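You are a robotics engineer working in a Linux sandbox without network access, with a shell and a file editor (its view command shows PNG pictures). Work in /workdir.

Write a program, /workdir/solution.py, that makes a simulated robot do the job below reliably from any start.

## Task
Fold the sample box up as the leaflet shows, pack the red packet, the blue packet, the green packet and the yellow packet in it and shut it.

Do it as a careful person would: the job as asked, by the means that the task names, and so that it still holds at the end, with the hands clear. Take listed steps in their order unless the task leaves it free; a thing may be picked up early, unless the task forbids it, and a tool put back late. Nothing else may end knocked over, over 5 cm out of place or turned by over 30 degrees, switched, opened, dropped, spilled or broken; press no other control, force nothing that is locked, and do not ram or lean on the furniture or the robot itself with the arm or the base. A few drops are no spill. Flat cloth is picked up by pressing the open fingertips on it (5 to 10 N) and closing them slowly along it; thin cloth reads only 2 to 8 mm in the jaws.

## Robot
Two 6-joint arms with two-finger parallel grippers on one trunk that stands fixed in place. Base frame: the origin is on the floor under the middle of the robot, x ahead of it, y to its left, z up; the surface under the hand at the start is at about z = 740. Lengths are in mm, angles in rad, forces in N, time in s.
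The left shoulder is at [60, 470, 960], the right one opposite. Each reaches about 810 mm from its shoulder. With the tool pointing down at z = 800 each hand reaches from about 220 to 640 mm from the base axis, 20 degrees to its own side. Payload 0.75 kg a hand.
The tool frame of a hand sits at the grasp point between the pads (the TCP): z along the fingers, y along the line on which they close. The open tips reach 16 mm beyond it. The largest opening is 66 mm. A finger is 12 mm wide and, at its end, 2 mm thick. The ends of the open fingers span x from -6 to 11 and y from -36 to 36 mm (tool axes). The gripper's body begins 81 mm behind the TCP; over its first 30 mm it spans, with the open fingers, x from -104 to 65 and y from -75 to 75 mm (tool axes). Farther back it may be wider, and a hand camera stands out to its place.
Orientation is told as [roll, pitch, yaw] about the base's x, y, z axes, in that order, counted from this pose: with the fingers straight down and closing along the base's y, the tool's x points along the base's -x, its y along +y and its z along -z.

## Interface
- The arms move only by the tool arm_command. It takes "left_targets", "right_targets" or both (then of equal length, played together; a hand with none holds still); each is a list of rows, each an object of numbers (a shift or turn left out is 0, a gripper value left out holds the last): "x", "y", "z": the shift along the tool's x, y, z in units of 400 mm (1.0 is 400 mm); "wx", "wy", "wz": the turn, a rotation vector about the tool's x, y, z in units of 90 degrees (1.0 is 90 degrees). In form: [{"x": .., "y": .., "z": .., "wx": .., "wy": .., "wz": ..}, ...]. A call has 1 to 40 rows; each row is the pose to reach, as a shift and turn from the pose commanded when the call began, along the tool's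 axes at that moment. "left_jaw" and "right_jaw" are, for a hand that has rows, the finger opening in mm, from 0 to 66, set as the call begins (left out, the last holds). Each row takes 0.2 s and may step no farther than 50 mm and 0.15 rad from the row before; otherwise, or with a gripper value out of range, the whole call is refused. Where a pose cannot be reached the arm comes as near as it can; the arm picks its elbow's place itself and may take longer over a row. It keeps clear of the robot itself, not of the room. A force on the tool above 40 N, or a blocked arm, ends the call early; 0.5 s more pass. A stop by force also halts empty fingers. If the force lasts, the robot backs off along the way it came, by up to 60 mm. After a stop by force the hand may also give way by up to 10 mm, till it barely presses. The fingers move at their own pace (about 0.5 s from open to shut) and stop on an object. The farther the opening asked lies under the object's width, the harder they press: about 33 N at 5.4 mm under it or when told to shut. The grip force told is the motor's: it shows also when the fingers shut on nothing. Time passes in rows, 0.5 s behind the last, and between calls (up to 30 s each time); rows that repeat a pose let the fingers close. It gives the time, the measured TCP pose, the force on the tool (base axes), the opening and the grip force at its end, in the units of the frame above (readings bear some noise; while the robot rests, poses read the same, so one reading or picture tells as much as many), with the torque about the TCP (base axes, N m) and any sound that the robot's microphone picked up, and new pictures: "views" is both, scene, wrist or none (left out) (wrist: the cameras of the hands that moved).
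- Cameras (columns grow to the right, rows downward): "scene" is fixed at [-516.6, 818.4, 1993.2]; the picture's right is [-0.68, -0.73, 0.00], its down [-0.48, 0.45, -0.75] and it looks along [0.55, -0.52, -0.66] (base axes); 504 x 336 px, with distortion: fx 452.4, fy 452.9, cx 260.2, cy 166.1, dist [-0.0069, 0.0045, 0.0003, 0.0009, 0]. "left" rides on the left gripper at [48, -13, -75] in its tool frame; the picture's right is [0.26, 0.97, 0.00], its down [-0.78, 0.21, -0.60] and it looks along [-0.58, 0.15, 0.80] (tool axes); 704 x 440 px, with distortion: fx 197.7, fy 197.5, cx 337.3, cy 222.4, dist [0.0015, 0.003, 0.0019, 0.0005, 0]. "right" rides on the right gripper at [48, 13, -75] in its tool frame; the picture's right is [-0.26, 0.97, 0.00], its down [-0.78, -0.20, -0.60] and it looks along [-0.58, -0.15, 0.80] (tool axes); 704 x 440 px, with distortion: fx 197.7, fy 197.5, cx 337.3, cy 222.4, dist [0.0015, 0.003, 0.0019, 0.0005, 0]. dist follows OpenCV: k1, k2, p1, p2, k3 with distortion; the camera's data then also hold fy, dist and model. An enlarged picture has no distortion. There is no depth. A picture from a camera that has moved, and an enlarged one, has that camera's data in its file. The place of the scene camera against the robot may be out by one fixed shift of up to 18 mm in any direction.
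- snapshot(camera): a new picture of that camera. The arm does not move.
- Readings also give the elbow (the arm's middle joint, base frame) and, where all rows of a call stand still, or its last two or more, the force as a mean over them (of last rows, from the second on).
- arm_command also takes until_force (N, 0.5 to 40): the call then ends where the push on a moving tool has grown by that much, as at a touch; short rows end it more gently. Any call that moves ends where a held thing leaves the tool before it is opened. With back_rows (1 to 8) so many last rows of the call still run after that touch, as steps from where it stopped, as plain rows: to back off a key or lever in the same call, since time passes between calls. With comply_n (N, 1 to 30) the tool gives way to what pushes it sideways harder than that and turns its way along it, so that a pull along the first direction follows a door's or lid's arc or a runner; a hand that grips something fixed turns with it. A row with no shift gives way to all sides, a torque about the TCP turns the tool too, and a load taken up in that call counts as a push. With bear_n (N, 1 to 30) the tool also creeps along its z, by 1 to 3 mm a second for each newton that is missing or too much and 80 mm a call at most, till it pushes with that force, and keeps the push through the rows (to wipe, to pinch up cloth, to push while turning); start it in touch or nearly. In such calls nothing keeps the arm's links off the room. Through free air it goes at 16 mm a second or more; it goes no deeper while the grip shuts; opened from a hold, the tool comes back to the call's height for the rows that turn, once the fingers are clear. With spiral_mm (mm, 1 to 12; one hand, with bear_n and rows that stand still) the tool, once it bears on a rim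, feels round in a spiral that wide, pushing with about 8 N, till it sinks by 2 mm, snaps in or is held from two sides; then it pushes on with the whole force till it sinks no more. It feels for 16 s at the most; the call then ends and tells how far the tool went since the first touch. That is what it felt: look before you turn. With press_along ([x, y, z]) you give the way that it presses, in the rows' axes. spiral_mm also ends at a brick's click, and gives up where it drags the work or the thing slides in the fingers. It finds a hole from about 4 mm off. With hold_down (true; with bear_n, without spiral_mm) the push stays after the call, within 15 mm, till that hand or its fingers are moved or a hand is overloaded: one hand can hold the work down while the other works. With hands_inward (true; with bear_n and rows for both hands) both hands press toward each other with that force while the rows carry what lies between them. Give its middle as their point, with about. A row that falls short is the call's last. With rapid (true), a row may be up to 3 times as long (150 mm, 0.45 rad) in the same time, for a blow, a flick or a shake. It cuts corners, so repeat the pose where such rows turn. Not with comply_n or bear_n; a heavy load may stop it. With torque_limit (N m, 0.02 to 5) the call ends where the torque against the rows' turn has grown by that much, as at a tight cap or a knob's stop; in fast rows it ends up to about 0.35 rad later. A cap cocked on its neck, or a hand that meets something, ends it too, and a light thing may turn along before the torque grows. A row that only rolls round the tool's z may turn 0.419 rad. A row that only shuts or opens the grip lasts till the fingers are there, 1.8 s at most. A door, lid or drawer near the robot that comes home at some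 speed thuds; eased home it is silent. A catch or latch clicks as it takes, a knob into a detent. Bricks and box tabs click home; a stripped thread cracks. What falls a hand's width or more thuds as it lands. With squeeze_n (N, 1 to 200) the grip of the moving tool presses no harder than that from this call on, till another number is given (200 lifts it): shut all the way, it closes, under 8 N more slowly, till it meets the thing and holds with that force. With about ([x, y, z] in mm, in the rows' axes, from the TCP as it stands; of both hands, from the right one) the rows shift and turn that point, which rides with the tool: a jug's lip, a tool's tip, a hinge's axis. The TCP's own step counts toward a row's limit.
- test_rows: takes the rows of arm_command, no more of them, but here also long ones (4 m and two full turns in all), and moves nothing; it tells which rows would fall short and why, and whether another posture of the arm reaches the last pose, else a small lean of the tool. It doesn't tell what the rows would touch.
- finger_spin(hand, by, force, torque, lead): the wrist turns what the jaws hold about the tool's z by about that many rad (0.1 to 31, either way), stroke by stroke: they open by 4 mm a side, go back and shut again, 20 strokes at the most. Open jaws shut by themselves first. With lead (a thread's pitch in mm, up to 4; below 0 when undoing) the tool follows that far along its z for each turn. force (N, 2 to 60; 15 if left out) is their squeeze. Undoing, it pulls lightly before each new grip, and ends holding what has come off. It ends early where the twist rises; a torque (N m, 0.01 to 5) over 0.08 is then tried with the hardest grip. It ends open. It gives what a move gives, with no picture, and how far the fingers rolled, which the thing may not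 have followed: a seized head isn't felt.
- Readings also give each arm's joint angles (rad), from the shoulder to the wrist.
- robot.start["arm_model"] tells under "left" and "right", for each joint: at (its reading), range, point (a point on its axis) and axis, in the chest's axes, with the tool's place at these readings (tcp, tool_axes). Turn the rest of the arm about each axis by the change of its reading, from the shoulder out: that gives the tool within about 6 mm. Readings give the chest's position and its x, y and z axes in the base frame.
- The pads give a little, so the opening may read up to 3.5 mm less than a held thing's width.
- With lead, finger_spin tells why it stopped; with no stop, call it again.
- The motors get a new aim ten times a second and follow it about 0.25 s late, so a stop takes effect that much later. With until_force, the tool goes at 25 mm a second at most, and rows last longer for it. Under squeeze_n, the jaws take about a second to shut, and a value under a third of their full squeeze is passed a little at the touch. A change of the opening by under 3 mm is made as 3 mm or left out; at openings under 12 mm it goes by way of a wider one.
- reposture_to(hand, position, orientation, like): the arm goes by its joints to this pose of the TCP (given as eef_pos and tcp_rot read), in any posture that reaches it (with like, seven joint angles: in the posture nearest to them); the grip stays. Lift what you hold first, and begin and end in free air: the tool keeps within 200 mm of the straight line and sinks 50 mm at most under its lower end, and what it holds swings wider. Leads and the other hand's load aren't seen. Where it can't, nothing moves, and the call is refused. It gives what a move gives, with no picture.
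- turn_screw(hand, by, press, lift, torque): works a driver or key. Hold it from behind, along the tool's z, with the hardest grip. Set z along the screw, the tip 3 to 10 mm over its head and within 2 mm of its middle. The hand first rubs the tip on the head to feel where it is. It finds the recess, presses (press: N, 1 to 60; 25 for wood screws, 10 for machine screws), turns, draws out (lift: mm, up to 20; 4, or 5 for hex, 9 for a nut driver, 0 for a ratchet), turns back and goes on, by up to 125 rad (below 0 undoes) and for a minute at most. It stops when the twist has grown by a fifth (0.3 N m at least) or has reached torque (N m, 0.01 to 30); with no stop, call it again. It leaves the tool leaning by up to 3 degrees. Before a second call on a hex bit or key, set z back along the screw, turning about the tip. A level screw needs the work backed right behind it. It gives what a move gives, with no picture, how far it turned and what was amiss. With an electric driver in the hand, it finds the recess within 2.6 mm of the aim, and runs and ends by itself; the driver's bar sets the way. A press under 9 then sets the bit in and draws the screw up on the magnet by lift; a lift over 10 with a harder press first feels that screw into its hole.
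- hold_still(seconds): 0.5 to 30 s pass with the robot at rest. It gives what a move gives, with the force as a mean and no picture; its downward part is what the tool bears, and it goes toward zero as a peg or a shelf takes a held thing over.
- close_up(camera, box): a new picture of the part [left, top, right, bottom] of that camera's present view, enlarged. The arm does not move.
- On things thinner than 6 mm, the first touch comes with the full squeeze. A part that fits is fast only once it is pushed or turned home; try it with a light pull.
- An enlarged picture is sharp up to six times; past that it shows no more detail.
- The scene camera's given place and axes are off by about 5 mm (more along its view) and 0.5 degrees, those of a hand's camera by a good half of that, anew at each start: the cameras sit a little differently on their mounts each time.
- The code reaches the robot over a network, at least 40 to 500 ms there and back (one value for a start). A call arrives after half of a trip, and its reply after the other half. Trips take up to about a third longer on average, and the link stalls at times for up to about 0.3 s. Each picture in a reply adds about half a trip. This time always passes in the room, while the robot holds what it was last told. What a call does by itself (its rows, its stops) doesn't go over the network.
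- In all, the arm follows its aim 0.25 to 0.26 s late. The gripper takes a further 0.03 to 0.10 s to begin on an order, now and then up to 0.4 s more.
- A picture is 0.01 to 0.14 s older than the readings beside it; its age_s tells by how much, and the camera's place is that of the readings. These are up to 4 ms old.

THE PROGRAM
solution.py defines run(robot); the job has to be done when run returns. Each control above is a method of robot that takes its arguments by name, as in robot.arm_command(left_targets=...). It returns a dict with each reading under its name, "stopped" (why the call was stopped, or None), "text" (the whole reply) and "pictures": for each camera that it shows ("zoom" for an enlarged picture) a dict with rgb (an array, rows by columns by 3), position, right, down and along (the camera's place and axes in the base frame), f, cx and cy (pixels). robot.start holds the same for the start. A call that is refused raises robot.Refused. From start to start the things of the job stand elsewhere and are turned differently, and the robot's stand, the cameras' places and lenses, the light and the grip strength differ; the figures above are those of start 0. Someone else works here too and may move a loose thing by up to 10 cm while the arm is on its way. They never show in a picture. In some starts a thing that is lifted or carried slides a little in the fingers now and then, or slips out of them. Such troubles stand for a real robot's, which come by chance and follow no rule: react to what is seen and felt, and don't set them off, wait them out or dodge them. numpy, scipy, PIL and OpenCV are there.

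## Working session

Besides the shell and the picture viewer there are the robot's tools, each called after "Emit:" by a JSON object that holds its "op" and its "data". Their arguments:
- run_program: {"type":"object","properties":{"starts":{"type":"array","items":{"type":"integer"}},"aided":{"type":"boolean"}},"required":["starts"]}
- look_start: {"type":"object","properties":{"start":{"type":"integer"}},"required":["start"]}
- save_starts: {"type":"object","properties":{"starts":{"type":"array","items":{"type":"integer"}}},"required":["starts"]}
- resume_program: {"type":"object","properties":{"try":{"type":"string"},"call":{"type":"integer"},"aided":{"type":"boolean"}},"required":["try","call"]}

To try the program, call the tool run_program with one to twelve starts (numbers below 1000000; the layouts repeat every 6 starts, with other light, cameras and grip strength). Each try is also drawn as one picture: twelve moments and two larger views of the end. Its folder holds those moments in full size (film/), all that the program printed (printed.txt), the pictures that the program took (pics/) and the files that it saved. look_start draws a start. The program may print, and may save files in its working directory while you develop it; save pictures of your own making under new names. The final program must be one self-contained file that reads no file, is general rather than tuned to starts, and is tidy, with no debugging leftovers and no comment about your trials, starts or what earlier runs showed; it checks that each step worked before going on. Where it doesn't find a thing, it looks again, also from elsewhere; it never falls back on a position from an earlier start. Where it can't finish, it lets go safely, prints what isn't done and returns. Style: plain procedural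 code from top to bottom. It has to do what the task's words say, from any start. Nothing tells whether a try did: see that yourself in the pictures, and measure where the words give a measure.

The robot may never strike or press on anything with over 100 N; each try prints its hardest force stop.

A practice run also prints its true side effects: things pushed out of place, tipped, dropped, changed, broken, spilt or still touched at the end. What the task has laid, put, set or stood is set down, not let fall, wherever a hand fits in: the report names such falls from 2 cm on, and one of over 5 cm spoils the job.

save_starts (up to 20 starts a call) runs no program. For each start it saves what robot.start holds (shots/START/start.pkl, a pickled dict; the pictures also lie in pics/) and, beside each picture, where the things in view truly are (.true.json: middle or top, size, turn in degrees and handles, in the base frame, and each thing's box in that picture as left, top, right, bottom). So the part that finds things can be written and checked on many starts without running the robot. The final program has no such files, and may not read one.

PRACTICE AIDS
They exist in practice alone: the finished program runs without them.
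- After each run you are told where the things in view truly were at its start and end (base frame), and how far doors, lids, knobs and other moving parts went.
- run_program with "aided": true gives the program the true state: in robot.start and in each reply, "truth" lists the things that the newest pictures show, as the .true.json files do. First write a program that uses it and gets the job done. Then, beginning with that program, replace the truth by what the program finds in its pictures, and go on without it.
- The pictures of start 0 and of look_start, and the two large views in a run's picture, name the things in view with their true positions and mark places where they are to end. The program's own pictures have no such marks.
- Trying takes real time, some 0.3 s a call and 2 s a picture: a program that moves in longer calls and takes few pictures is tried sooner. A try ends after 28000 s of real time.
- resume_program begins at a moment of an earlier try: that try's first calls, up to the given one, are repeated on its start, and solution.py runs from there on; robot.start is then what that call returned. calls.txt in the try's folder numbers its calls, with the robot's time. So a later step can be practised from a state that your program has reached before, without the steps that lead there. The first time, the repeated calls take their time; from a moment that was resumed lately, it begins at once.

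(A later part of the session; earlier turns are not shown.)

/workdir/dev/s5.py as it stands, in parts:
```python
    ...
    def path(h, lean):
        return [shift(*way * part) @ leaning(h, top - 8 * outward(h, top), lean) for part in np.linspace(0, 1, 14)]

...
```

View /tmp/m110b.png

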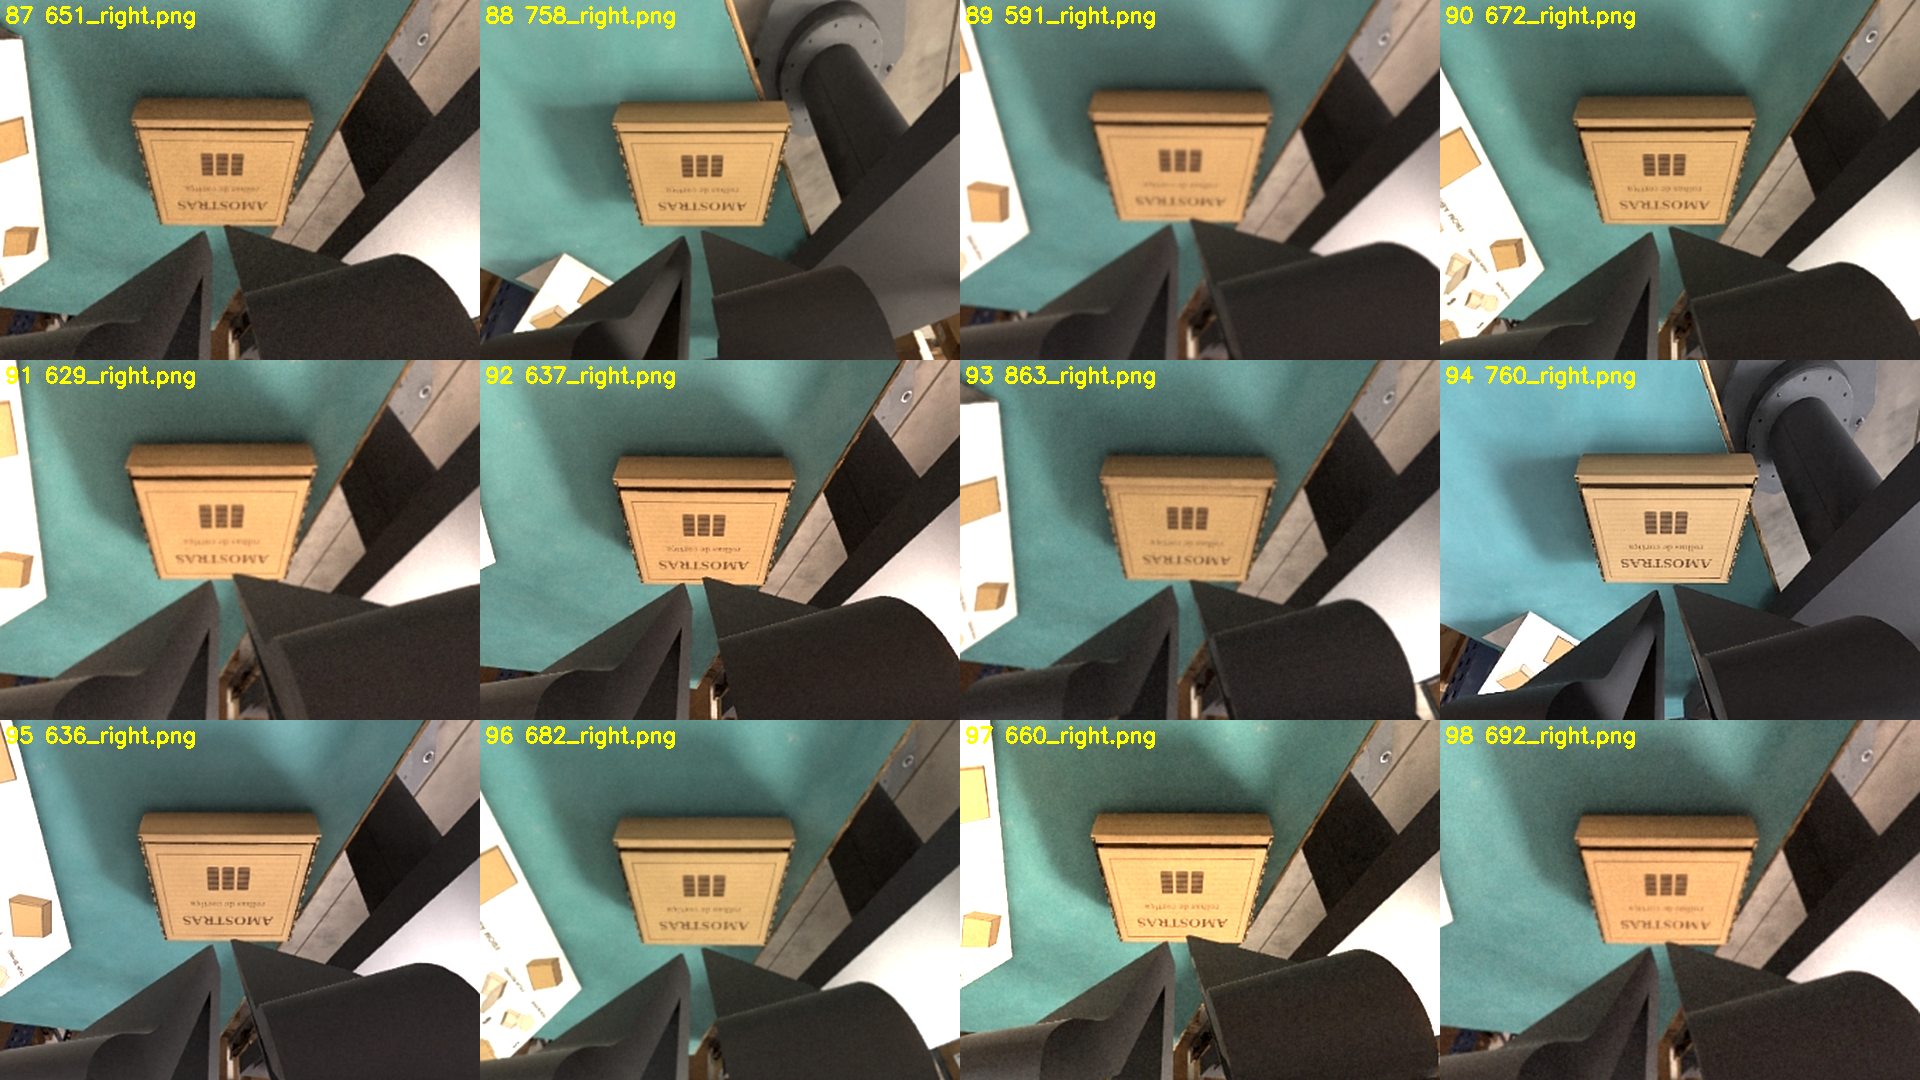

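View /tmp/m110c.png

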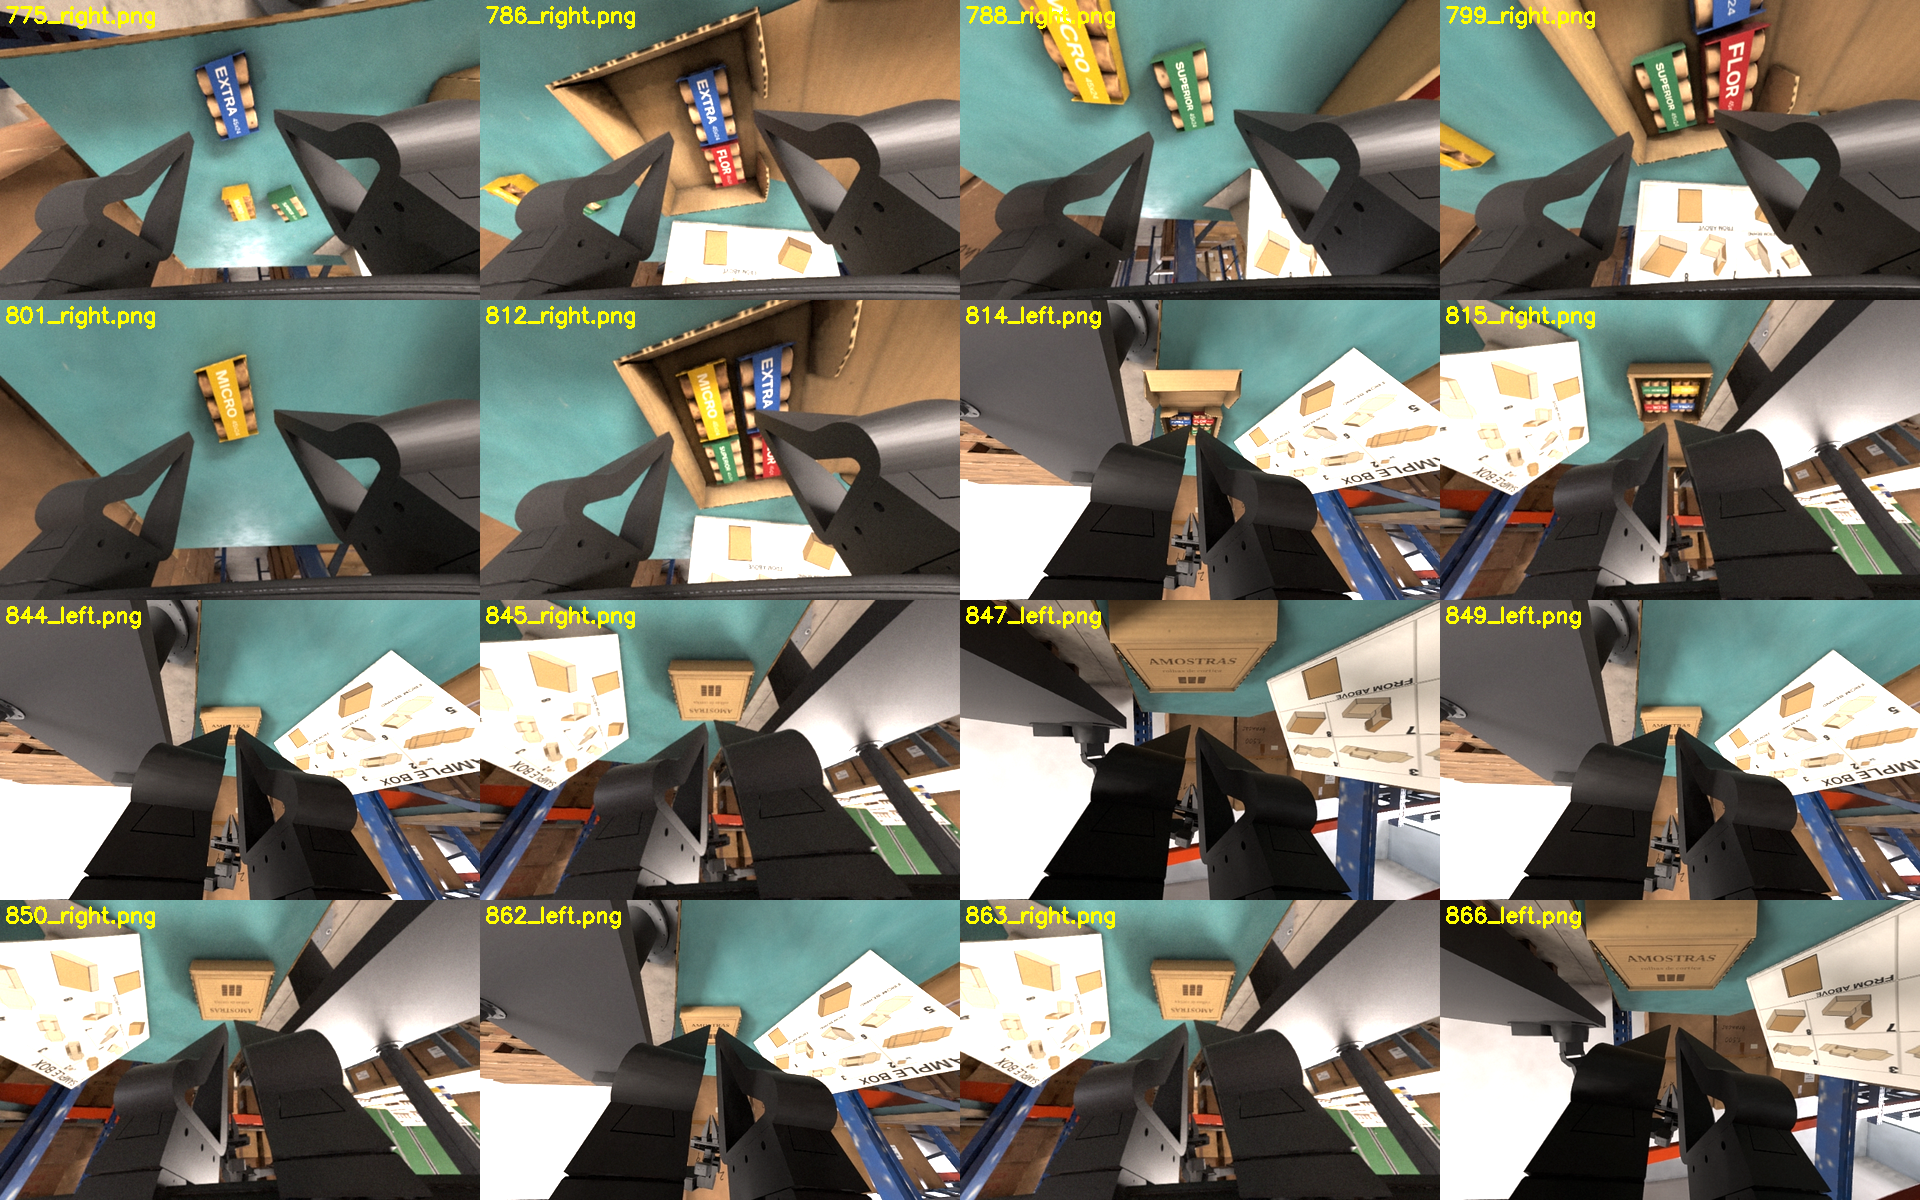

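```bash
cd /workdir && python3 -m py_compile solution.py && wc -l solution.py && grep -nE "^import|^from|open\(|pickle|truth|print\(|start [0-9]|run [0-9]|TODO|debug" solution.py; cmp solution.py runs/110_start91/solution.py && echo "identical to the file that ran"; grep -n "click" solution.py; sed -n "/^def seat_tabs/,/^def [a-z_]*(/p" solution.py | head -70; sed -n "/^def run(/,\$p" solution.py
```

```text
1799 solution.py
6:import itertools
8:import cv2
9:import numpy as np
10:from scipy.spatial.transform import Rotation
1767:            print(f"Could not {name} at this attempt: {mishap}")
1796:            print("Not done:", "; ".join(s[0] for s in steps[i:]))
1799:    print("The box is folded, packed and shut.")
identical to the file that ran
18:link = {"clicks": 0}                # the robot, its last reply and the clicks that it has heard
152:        link["clicks"] += sum(line.count("click") for line in reply["text"].split("\n") if line.startswith("heard"))
1333:    """Squeezes the inner wall against the front wall, rocking the hand, until the tabs click into their slots."""
1351:        if jaw <= 11 and link["clicks"] < 2:
1354:        if link["clicks"] >= 2:
1356:        if link["clicks"] >= 2 or stroke > 3 and jaw > 22:
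1405:    link["clicks"] = 0
1408:    if link["clicks"] >= 2:
def seat_tabs():
    """Presses the top of the rolled wall down square with the ends of the fingers."""
    def stance(over, flip):
        across_box = box_frame()[:3, 0]
        return tool(in_box(ROLL_X, -77.5, 52), between(DOWN, across_box, over), flip * across_box) @ shift(-TIP_X)

    around = obstacles()
    set_down("right", stance(*choose(lambda over, flip: abs(over) / 10 + risk("right", [stance(over, flip)], 0, around),
                                     (0, -10, 10, 20), (1, -1))), 0)
    press("right", 10 * DOWN)
    press("right", 18 * DOWN)
    wait(6)
    lift_off("right")


def roll_front():
def run(robot):
    link.update(robot=robot, reply=robot.start)
    start_arms()
    # Where the box has to lie for the arms to reach it from the sides that each step needs.
    for_sides, for_front, for_wings, for_lid, for_packing = (np.array([x, y, rad(yaw)]) for x, y, yaw in (
        (415, 120, 22), (418, 45, 0), (472, 0, 15), (420, 20, 0), (410, -25, 15)))
    # What is done, by which function, where the box lies for it, the creases that it turns, and its arguments.
    steps = [
        ("find the blank", find_blank, None, []),
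        ("clear a place for it", clear_table, None, []),
        ("lay it within reach", lay_blank, None, [], for_sides),
        ("fold up the far side", stand_up, for_sides, ["far side"], "far side", 139, for_sides),
        ("fold up the near side", stand_up, for_sides, ["near side"], "near side", 139, for_sides),
        ("fold in the front ears", fold_ears, for_front, ["near front ear", "far front ear"], "right", "front"),
        ("fold in the back ears", fold_ears, for_front, ["near back ear", "far back ear"], "left", "back"),
        ("roll the front wall", lock_front, for_front, ["front"]),
        ("crease the far wing", stand_up, for_wings, ["far wing"], "far wing", 147, for_wings),
        ("crease the near wing", stand_up, for_wings, ["near wing"], "near wing", 147, for_wings),
        ("crease the tuck", stand_up, for_wings, ["tuck"], "tuck", 143, for_wings),
        ("raise the lid", raise_lid, for_lid, ["back", "lid"]),
        ("pack the packets", pack, for_packing, ["back", "lid"]),
        ("shut the box", shut, for_packing, ["back", "lid"]),
    ]
    for i, step in enumerate(steps):
        if not attempt(*step):
            print("Not done:", "; ".join(s[0] for s in steps[i:]))
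            attempt("let go", let_go, None, [])
            return
    print("The box is folded, packed and shut.")
```

```bash
cd /workdir && cat > /tmp/m110d.py <<'E'
import glob,os
import numpy as np,cv2
from PIL import Image
def key(f): return int(os.path.basename(f).split('_')[0])
def norm(i): return np.clip(np.array(i,float)*100/max(40,np.median(np.array(i))),0,255).astype(np.uint8).copy()
tiles=[]
for s in (91,92,98):
    pics=sorted(glob.glob('runs/110_start%d/pics/*.png'%s),key=key)
    for p in pics[-13:-4]:
        t=norm(Image.open(p).convert('RGB').resize((320,200),Image.LANCZOS))
        cv2.putText(t,'%d %s'%(s,os.path.basename(p)),(5,16),0,0.5,(255,255,0),1);tiles.append(t)
while len(tiles)%6: tiles.append(np.zeros_like(tiles[0]))
Image.fromarray(np.vstack([np.hstack(tiles[i:i+6]) for i in range(0,len(tiles),6)])).save('/tmp/m110d.png')
E
python3 /tmp/m110d.py
```

```text
(no output)
```

View /tmp/m110d.png

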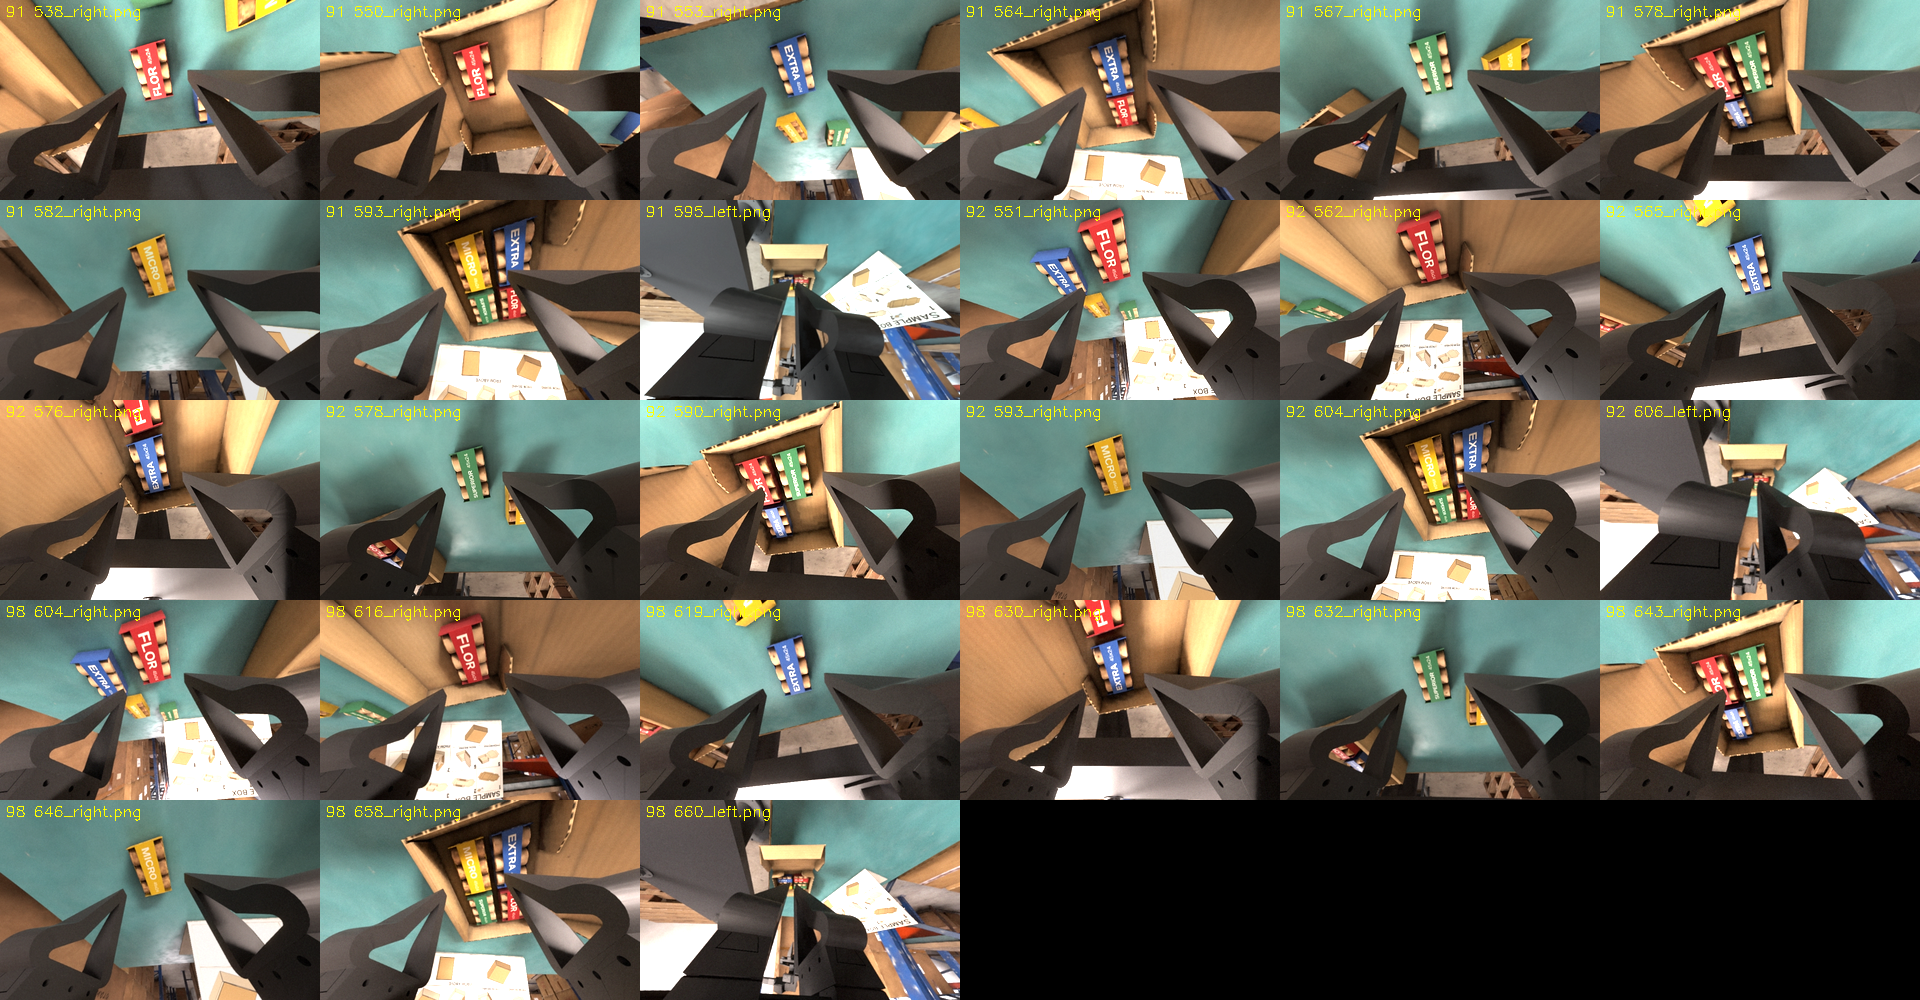

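```bash
cd /workdir && python3 - <<'E'
from PIL import Image
import numpy as np,cv2
fs=['110_start91/pics/578_right','110_start92/pics/590_right','110_start91/pics/593_right','110_start92/pics/604_right']
ts=[]
for f in fs:
    i=Image.open('runs/'+f+'.png').convert('RGB').crop((130,20,530,340)).resize((880,704),Image.LANCZOS)
    a=(255*(np.array(i)/255.)**0.6).astype(np.uint8).copy();cv2.putText(a,f,(5,22),0,0.7,(255,255,0),2);ts.append(a)
Image.fromarray(np.vstack([np.hstack(ts[:2]),np.hstack(ts[2:])])).save('/tmp/m110e.png')
E
sed -n 1330,1435p solution.py
```

```text
def latch(over, flip):
    """Squeezes the inner wall against the front wall, rocking the hand, until the tabs click into their slots."""
    def pinch(along, jaw):
        return pose(slant(along, over, flip), in_box(ROLL_X, jaw / 2 - 83, 12)) @ shift(-TIP_X)

    def tipped_back(along):
        inner_tip = pose(slant(-along, over, flip), in_box(ROLL_X, -73.7, 12))
        return inner_tip @ shift(-TIP_X, -flip * between(4.6, 20, along))

    jaw = width("right")
    for stroke in range(14):
        if jaw > 11:
            go("right", pinch(0, jaw + 4), push=np.zeros(3), jaw=jaw + 4, rest=1)
            go("right", [pinch(3 * k, max(9, jaw + 3 - 3 * k)) for k in range(1, 5)], jaw=0, rest=1, squeeze_n=200)
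        else:  # gripped at a tilt and then tipped the other way, the fingers draw the inner wall down
            go("right", [pinch(0, 16), pinch(16, 16)], push=np.zeros(3), jaw=22, rest=1)
            set_jaw("right", 0, squeeze_n=200)
        go("right", [pinch(5, width("right")), pinch(-5 if jaw < 20 else 0, max(9, width("right") - 3))], rest=2)
        jaw = width("right")
        if jaw <= 11 and link["clicks"] < 2:
            path = [p for p in map(tipped_back, (5, 10, 14)) if joints_for("right", p) is not None]
            go("right", path, push=min(10 + 2 * stroke, 22) * DOWN, rest=6)
        if link["clicks"] >= 2:
            box["angle"].update(LATCHED)
        if link["clicks"] >= 2 or stroke > 3 and jaw > 22:
            break
    go("right", pinch(0, jaw), push=np.zeros(3), jaw=jaw + 22, rest=2)
    lift_off("right", 80)


def seat_tabs():
    """Presses the top of the rolled wall down square with the ends of the fingers."""
    def stance(over, flip):
        across_box = box_frame()[:3, 0]
        return tool(in_box(ROLL_X, -77.5, 52), between(DOWN, across_box, over), flip * across_box) @ shift(-TIP_X)

    around = obstacles()
    set_down("right", stance(*choose(lambda over, flip: abs(over) / 10 + risk("right", [stance(over, flip)], 0, around),
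                                     (0, -10, 10, 20), (1, -1))), 0)
    press("right", 10 * DOWN)
    press("right", 18 * DOWN)
    wait(6)
    lift_off("right")


def roll_front():
    """Raises the front wall and rolls it over the ears, while the left hand holds the box by its near wall."""
    around = obstacles(["near side"] + FRONT)

    def poses(over, flip):
        return [fork(90, over, flip)[0], curl(90, 90, over, flip)[0], curl(90, 180, over, flip)[0]]

    style = choose(lambda *s: s[0] / 10 + risk("right", [fork(5, *s)[0], fork(45, *s)[0]] + poses(*s), 32, around),
                   (0, 5, 10), (1, -1))
    around = np.vstack([around] + [hand_points(p, 32) for p in poses(*style)])
    angle = box["angle"]["near side"]

    def wall(along, lean, flip):
        """Leaning fingers take the wall farther from its end, so as to miss the ear."""
        return across("near side", along + 0.7 * lean, lean, flip)

    at = wall(*choose(lambda along, lean, flip: (abs(along) + abs(lean)) / 50 + risk(
        "left", [wall(along, lean, flip)(a, 22) for a in (angle, 91)], 3, around),
        (-5, 15, 35, 55), (0, -10, -20, -30), (1, -1)))
    take_wall("left", at(angle, 22), 28)
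    if box["angle"].get("front", 0) < 35:
        lift_front(lambda a: at(a, 22), *style)
        box["angle"].update({"front": 50, "near side": 91})
        look("front", hands=["right"])
    else:
        go("left", at(91, 22), push=18 * DOWN, step=8, rest=1)
    if box["angle"]["front"] < 35:
        raise RuntimeError("the front wall would not rise")
    link["clicks"] = 0
    roll_over(*style)
    latch(*style)
    if link["clicks"] >= 2:
        seat_tabs()
    park("right")
    go("left", at(89, 22), push=np.zeros(3))
    leave_wall("left")
    look("front")


def lock_front():
    """The front wall stays upright only if its tabs have caught."""
    if box["angle"].get("front", 0) < 82:
        roll_front()
    if box["angle"]["front"] < 82:
        box["angle"].update(SPRUNG)
        raise RuntimeError("the tabs of the front wall did not catch")
    box["angle"].update(LATCHED)


# ---------------------------------------------------------------- the lid

def raise_lid():
    """Bends the back wall up by a wing of the lid, while the right hand holds the box."""
    around, (point, axis, _, _) = obstacles(with_children("back")), crease("back")

    def grip(name, along, lean, flip):
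        return across(name, along, lean, flip)(box["angle"][name] + 4, 20)

    def cost(name, along, lean, flip, top):
```

View /tmp/m110e.png

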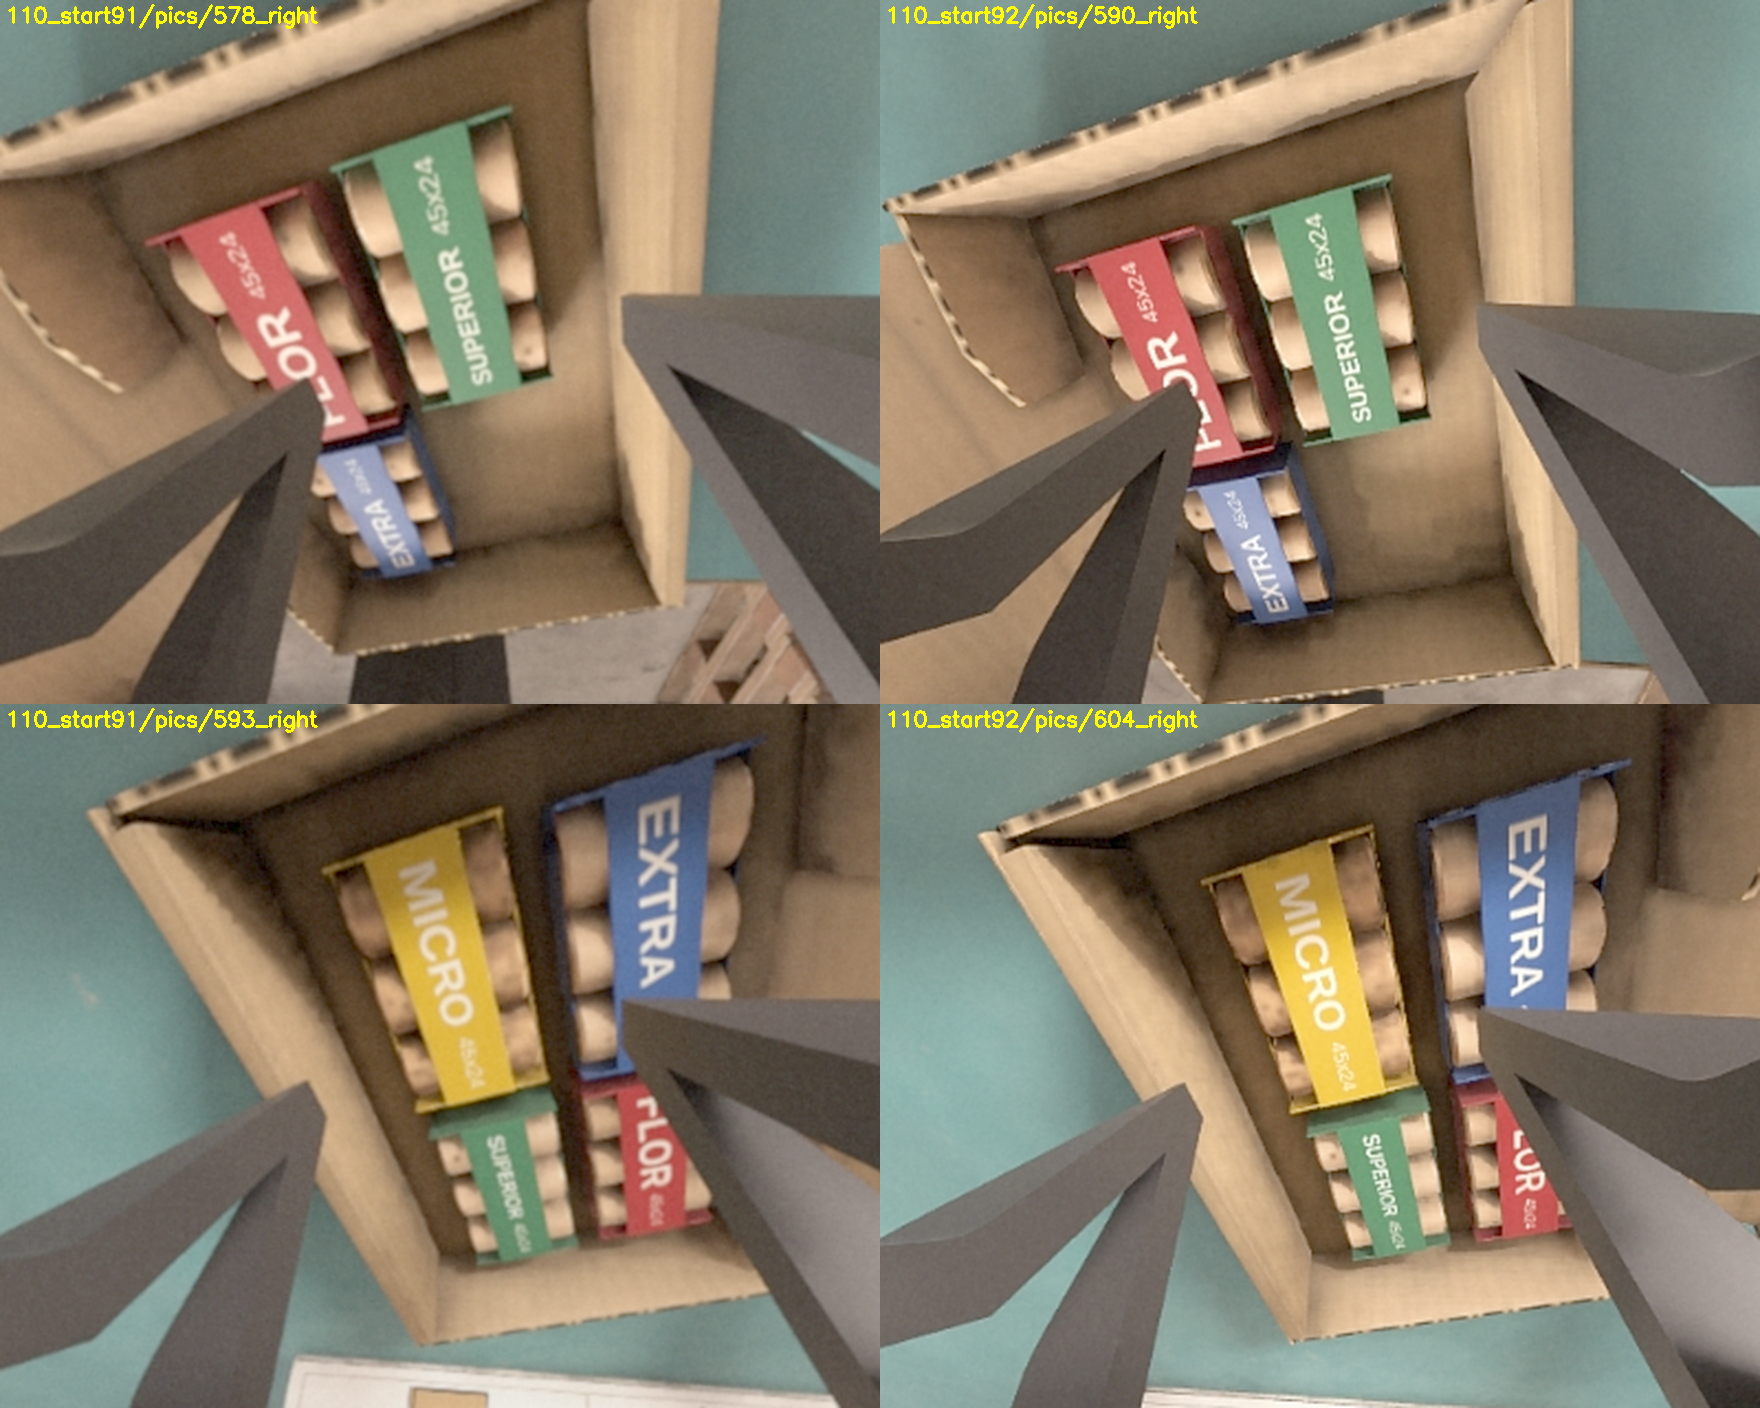

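```bash
cd /workdir; cat > /tmp/m110f.py <<'E'
import glob,os,sys
import numpy as np,cv2
from PIL import Image
def key(f): return int(os.path.basename(f).split('_')[0])
def norm(i): return np.clip(np.array(i,float)*100/max(40,np.median(np.array(i))),0,255).astype(np.uint8).copy()
s=sys.argv[1]
pics=sorted(glob.glob('runs/110_start%s/pics/*.png'%s),key=key)
pics=[p for p in pics if 'scene' not in p][10:]
tiles=[]
for p in pics:
    t=norm(Image.open(p).convert('RGB').crop((150,0,550,300)).resize((160,120),Image.LANCZOS))
    cv2.putText(t,os.path.basename(p)[:5],(3,12),0,0.45,(255,255,0),1);tiles.append(t)
while len(tiles)%12: tiles.append(np.zeros_like(tiles[0]))
Image.fromarray(np.vstack([np.hstack(tiles[i:i+12]) for i in range(0,len(tiles),12)])).save('/tmp/m110f.png')
E
python3 /tmp/m110f.py 93; sed -n "/^def stand_up/,/^def [a-z_]*(.*:\$/p" solution.py | head -50
```

```text
def stand_up(name, wanted, place):
    """Folds a side, a wing or the tuck until it stands nearly upright by itself."""
    squeezes, enough = itertools.cycle((15, 13, 17)), 0.6 * wanted - 5
    for _ in range(12):
        before = box["angle"].setdefault(name, 0)
        if before > enough - 8:  # a crease that has taken all the set it will is not bent again and again
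            enough -= 2
        if not overbend(name, wanted, place):
            if distance_to(place) > 25:
                carry(place)
            prise_up(name, next(squeezes))
        look(name)
        if box["angle"][name] > enough:
            return
    raise RuntimeError(f"the {name} would not stand up")

# ---------------------------------------------------------------- pushing panels with a finger

def slant(along, over, flip):
```

View /tmp/m110f.png

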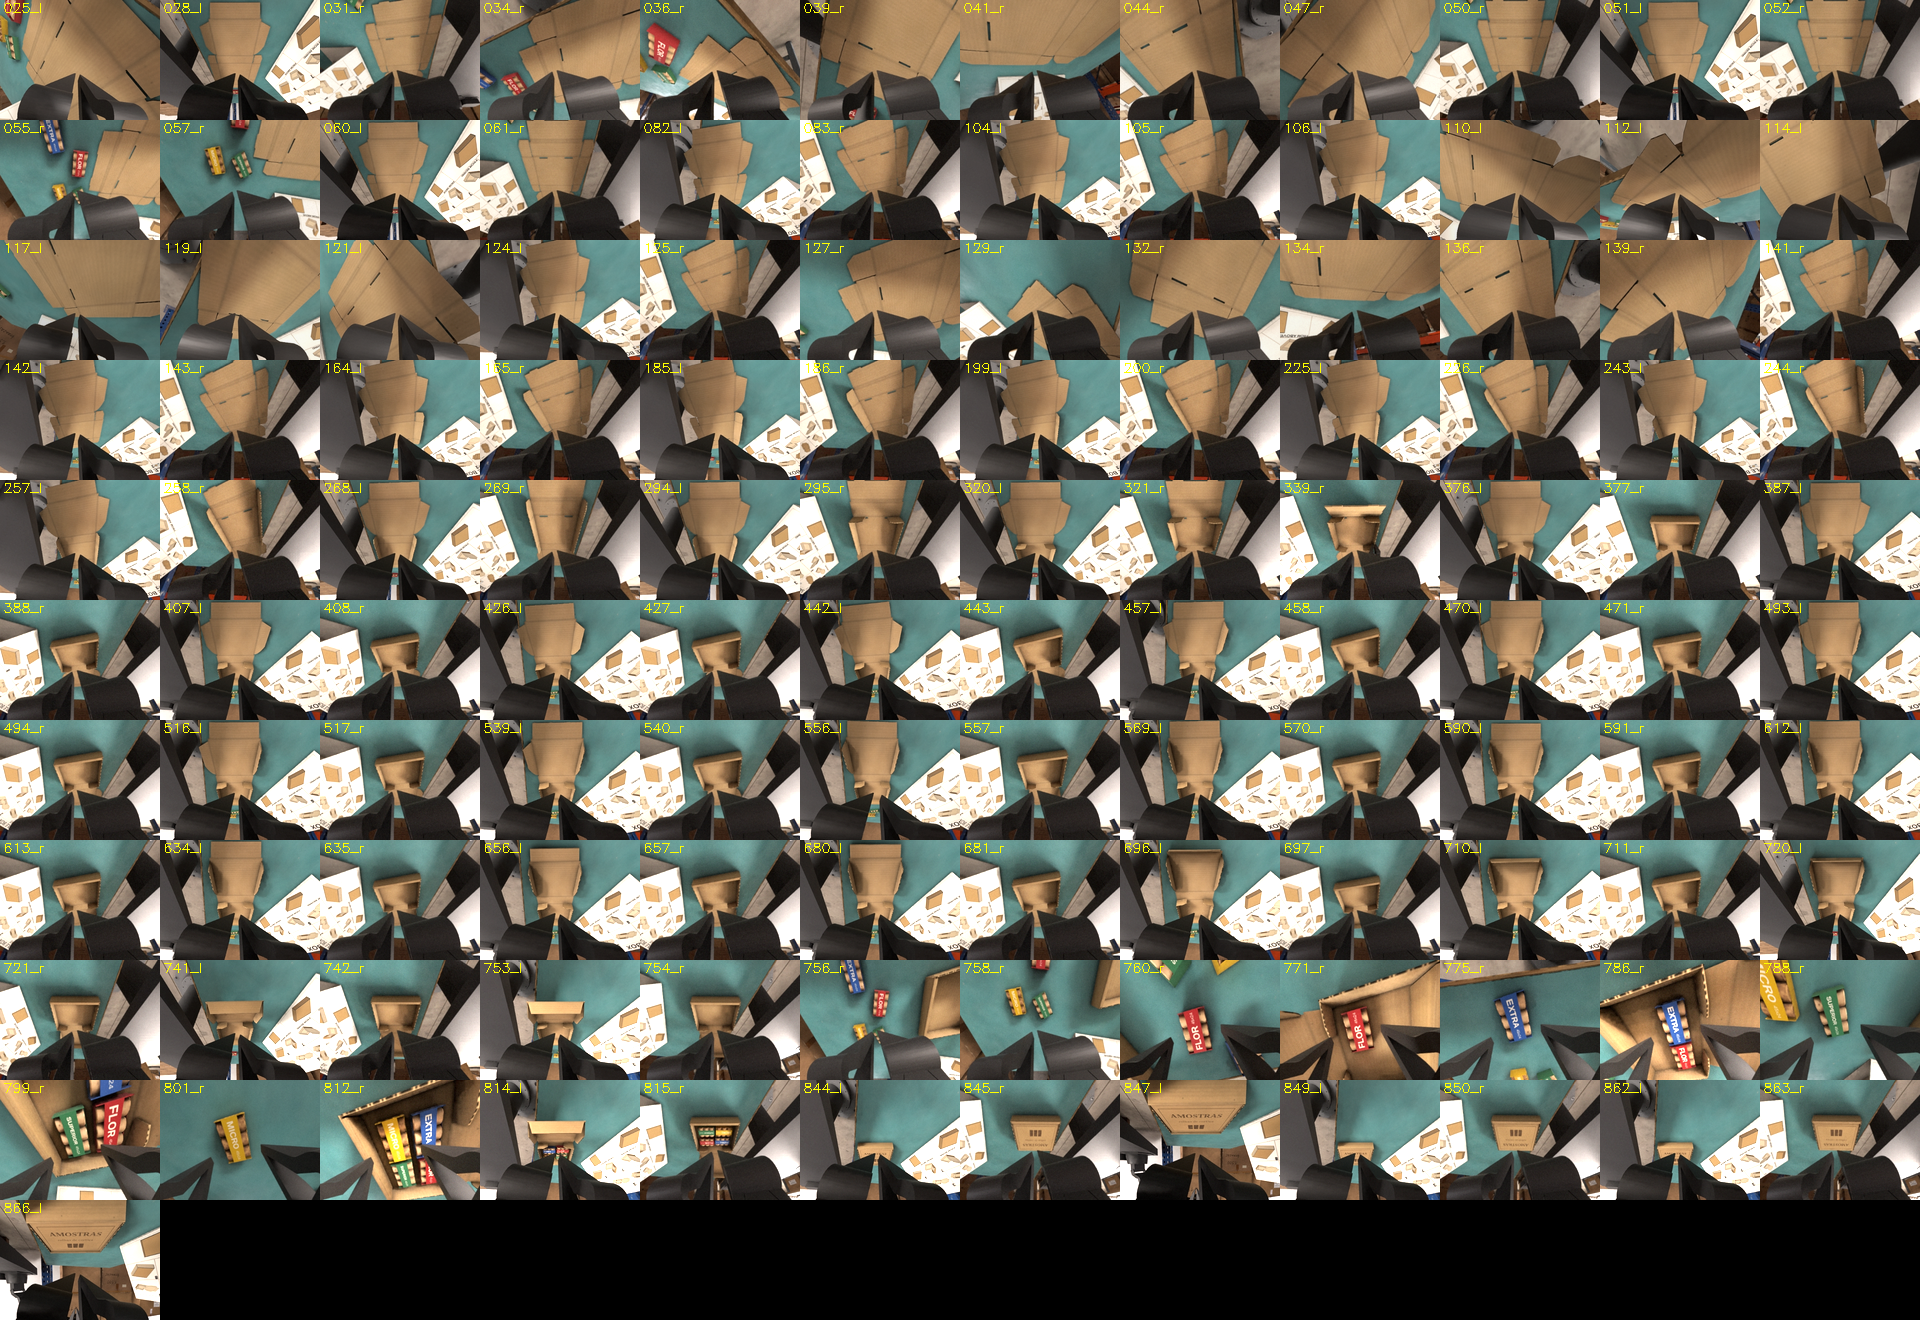

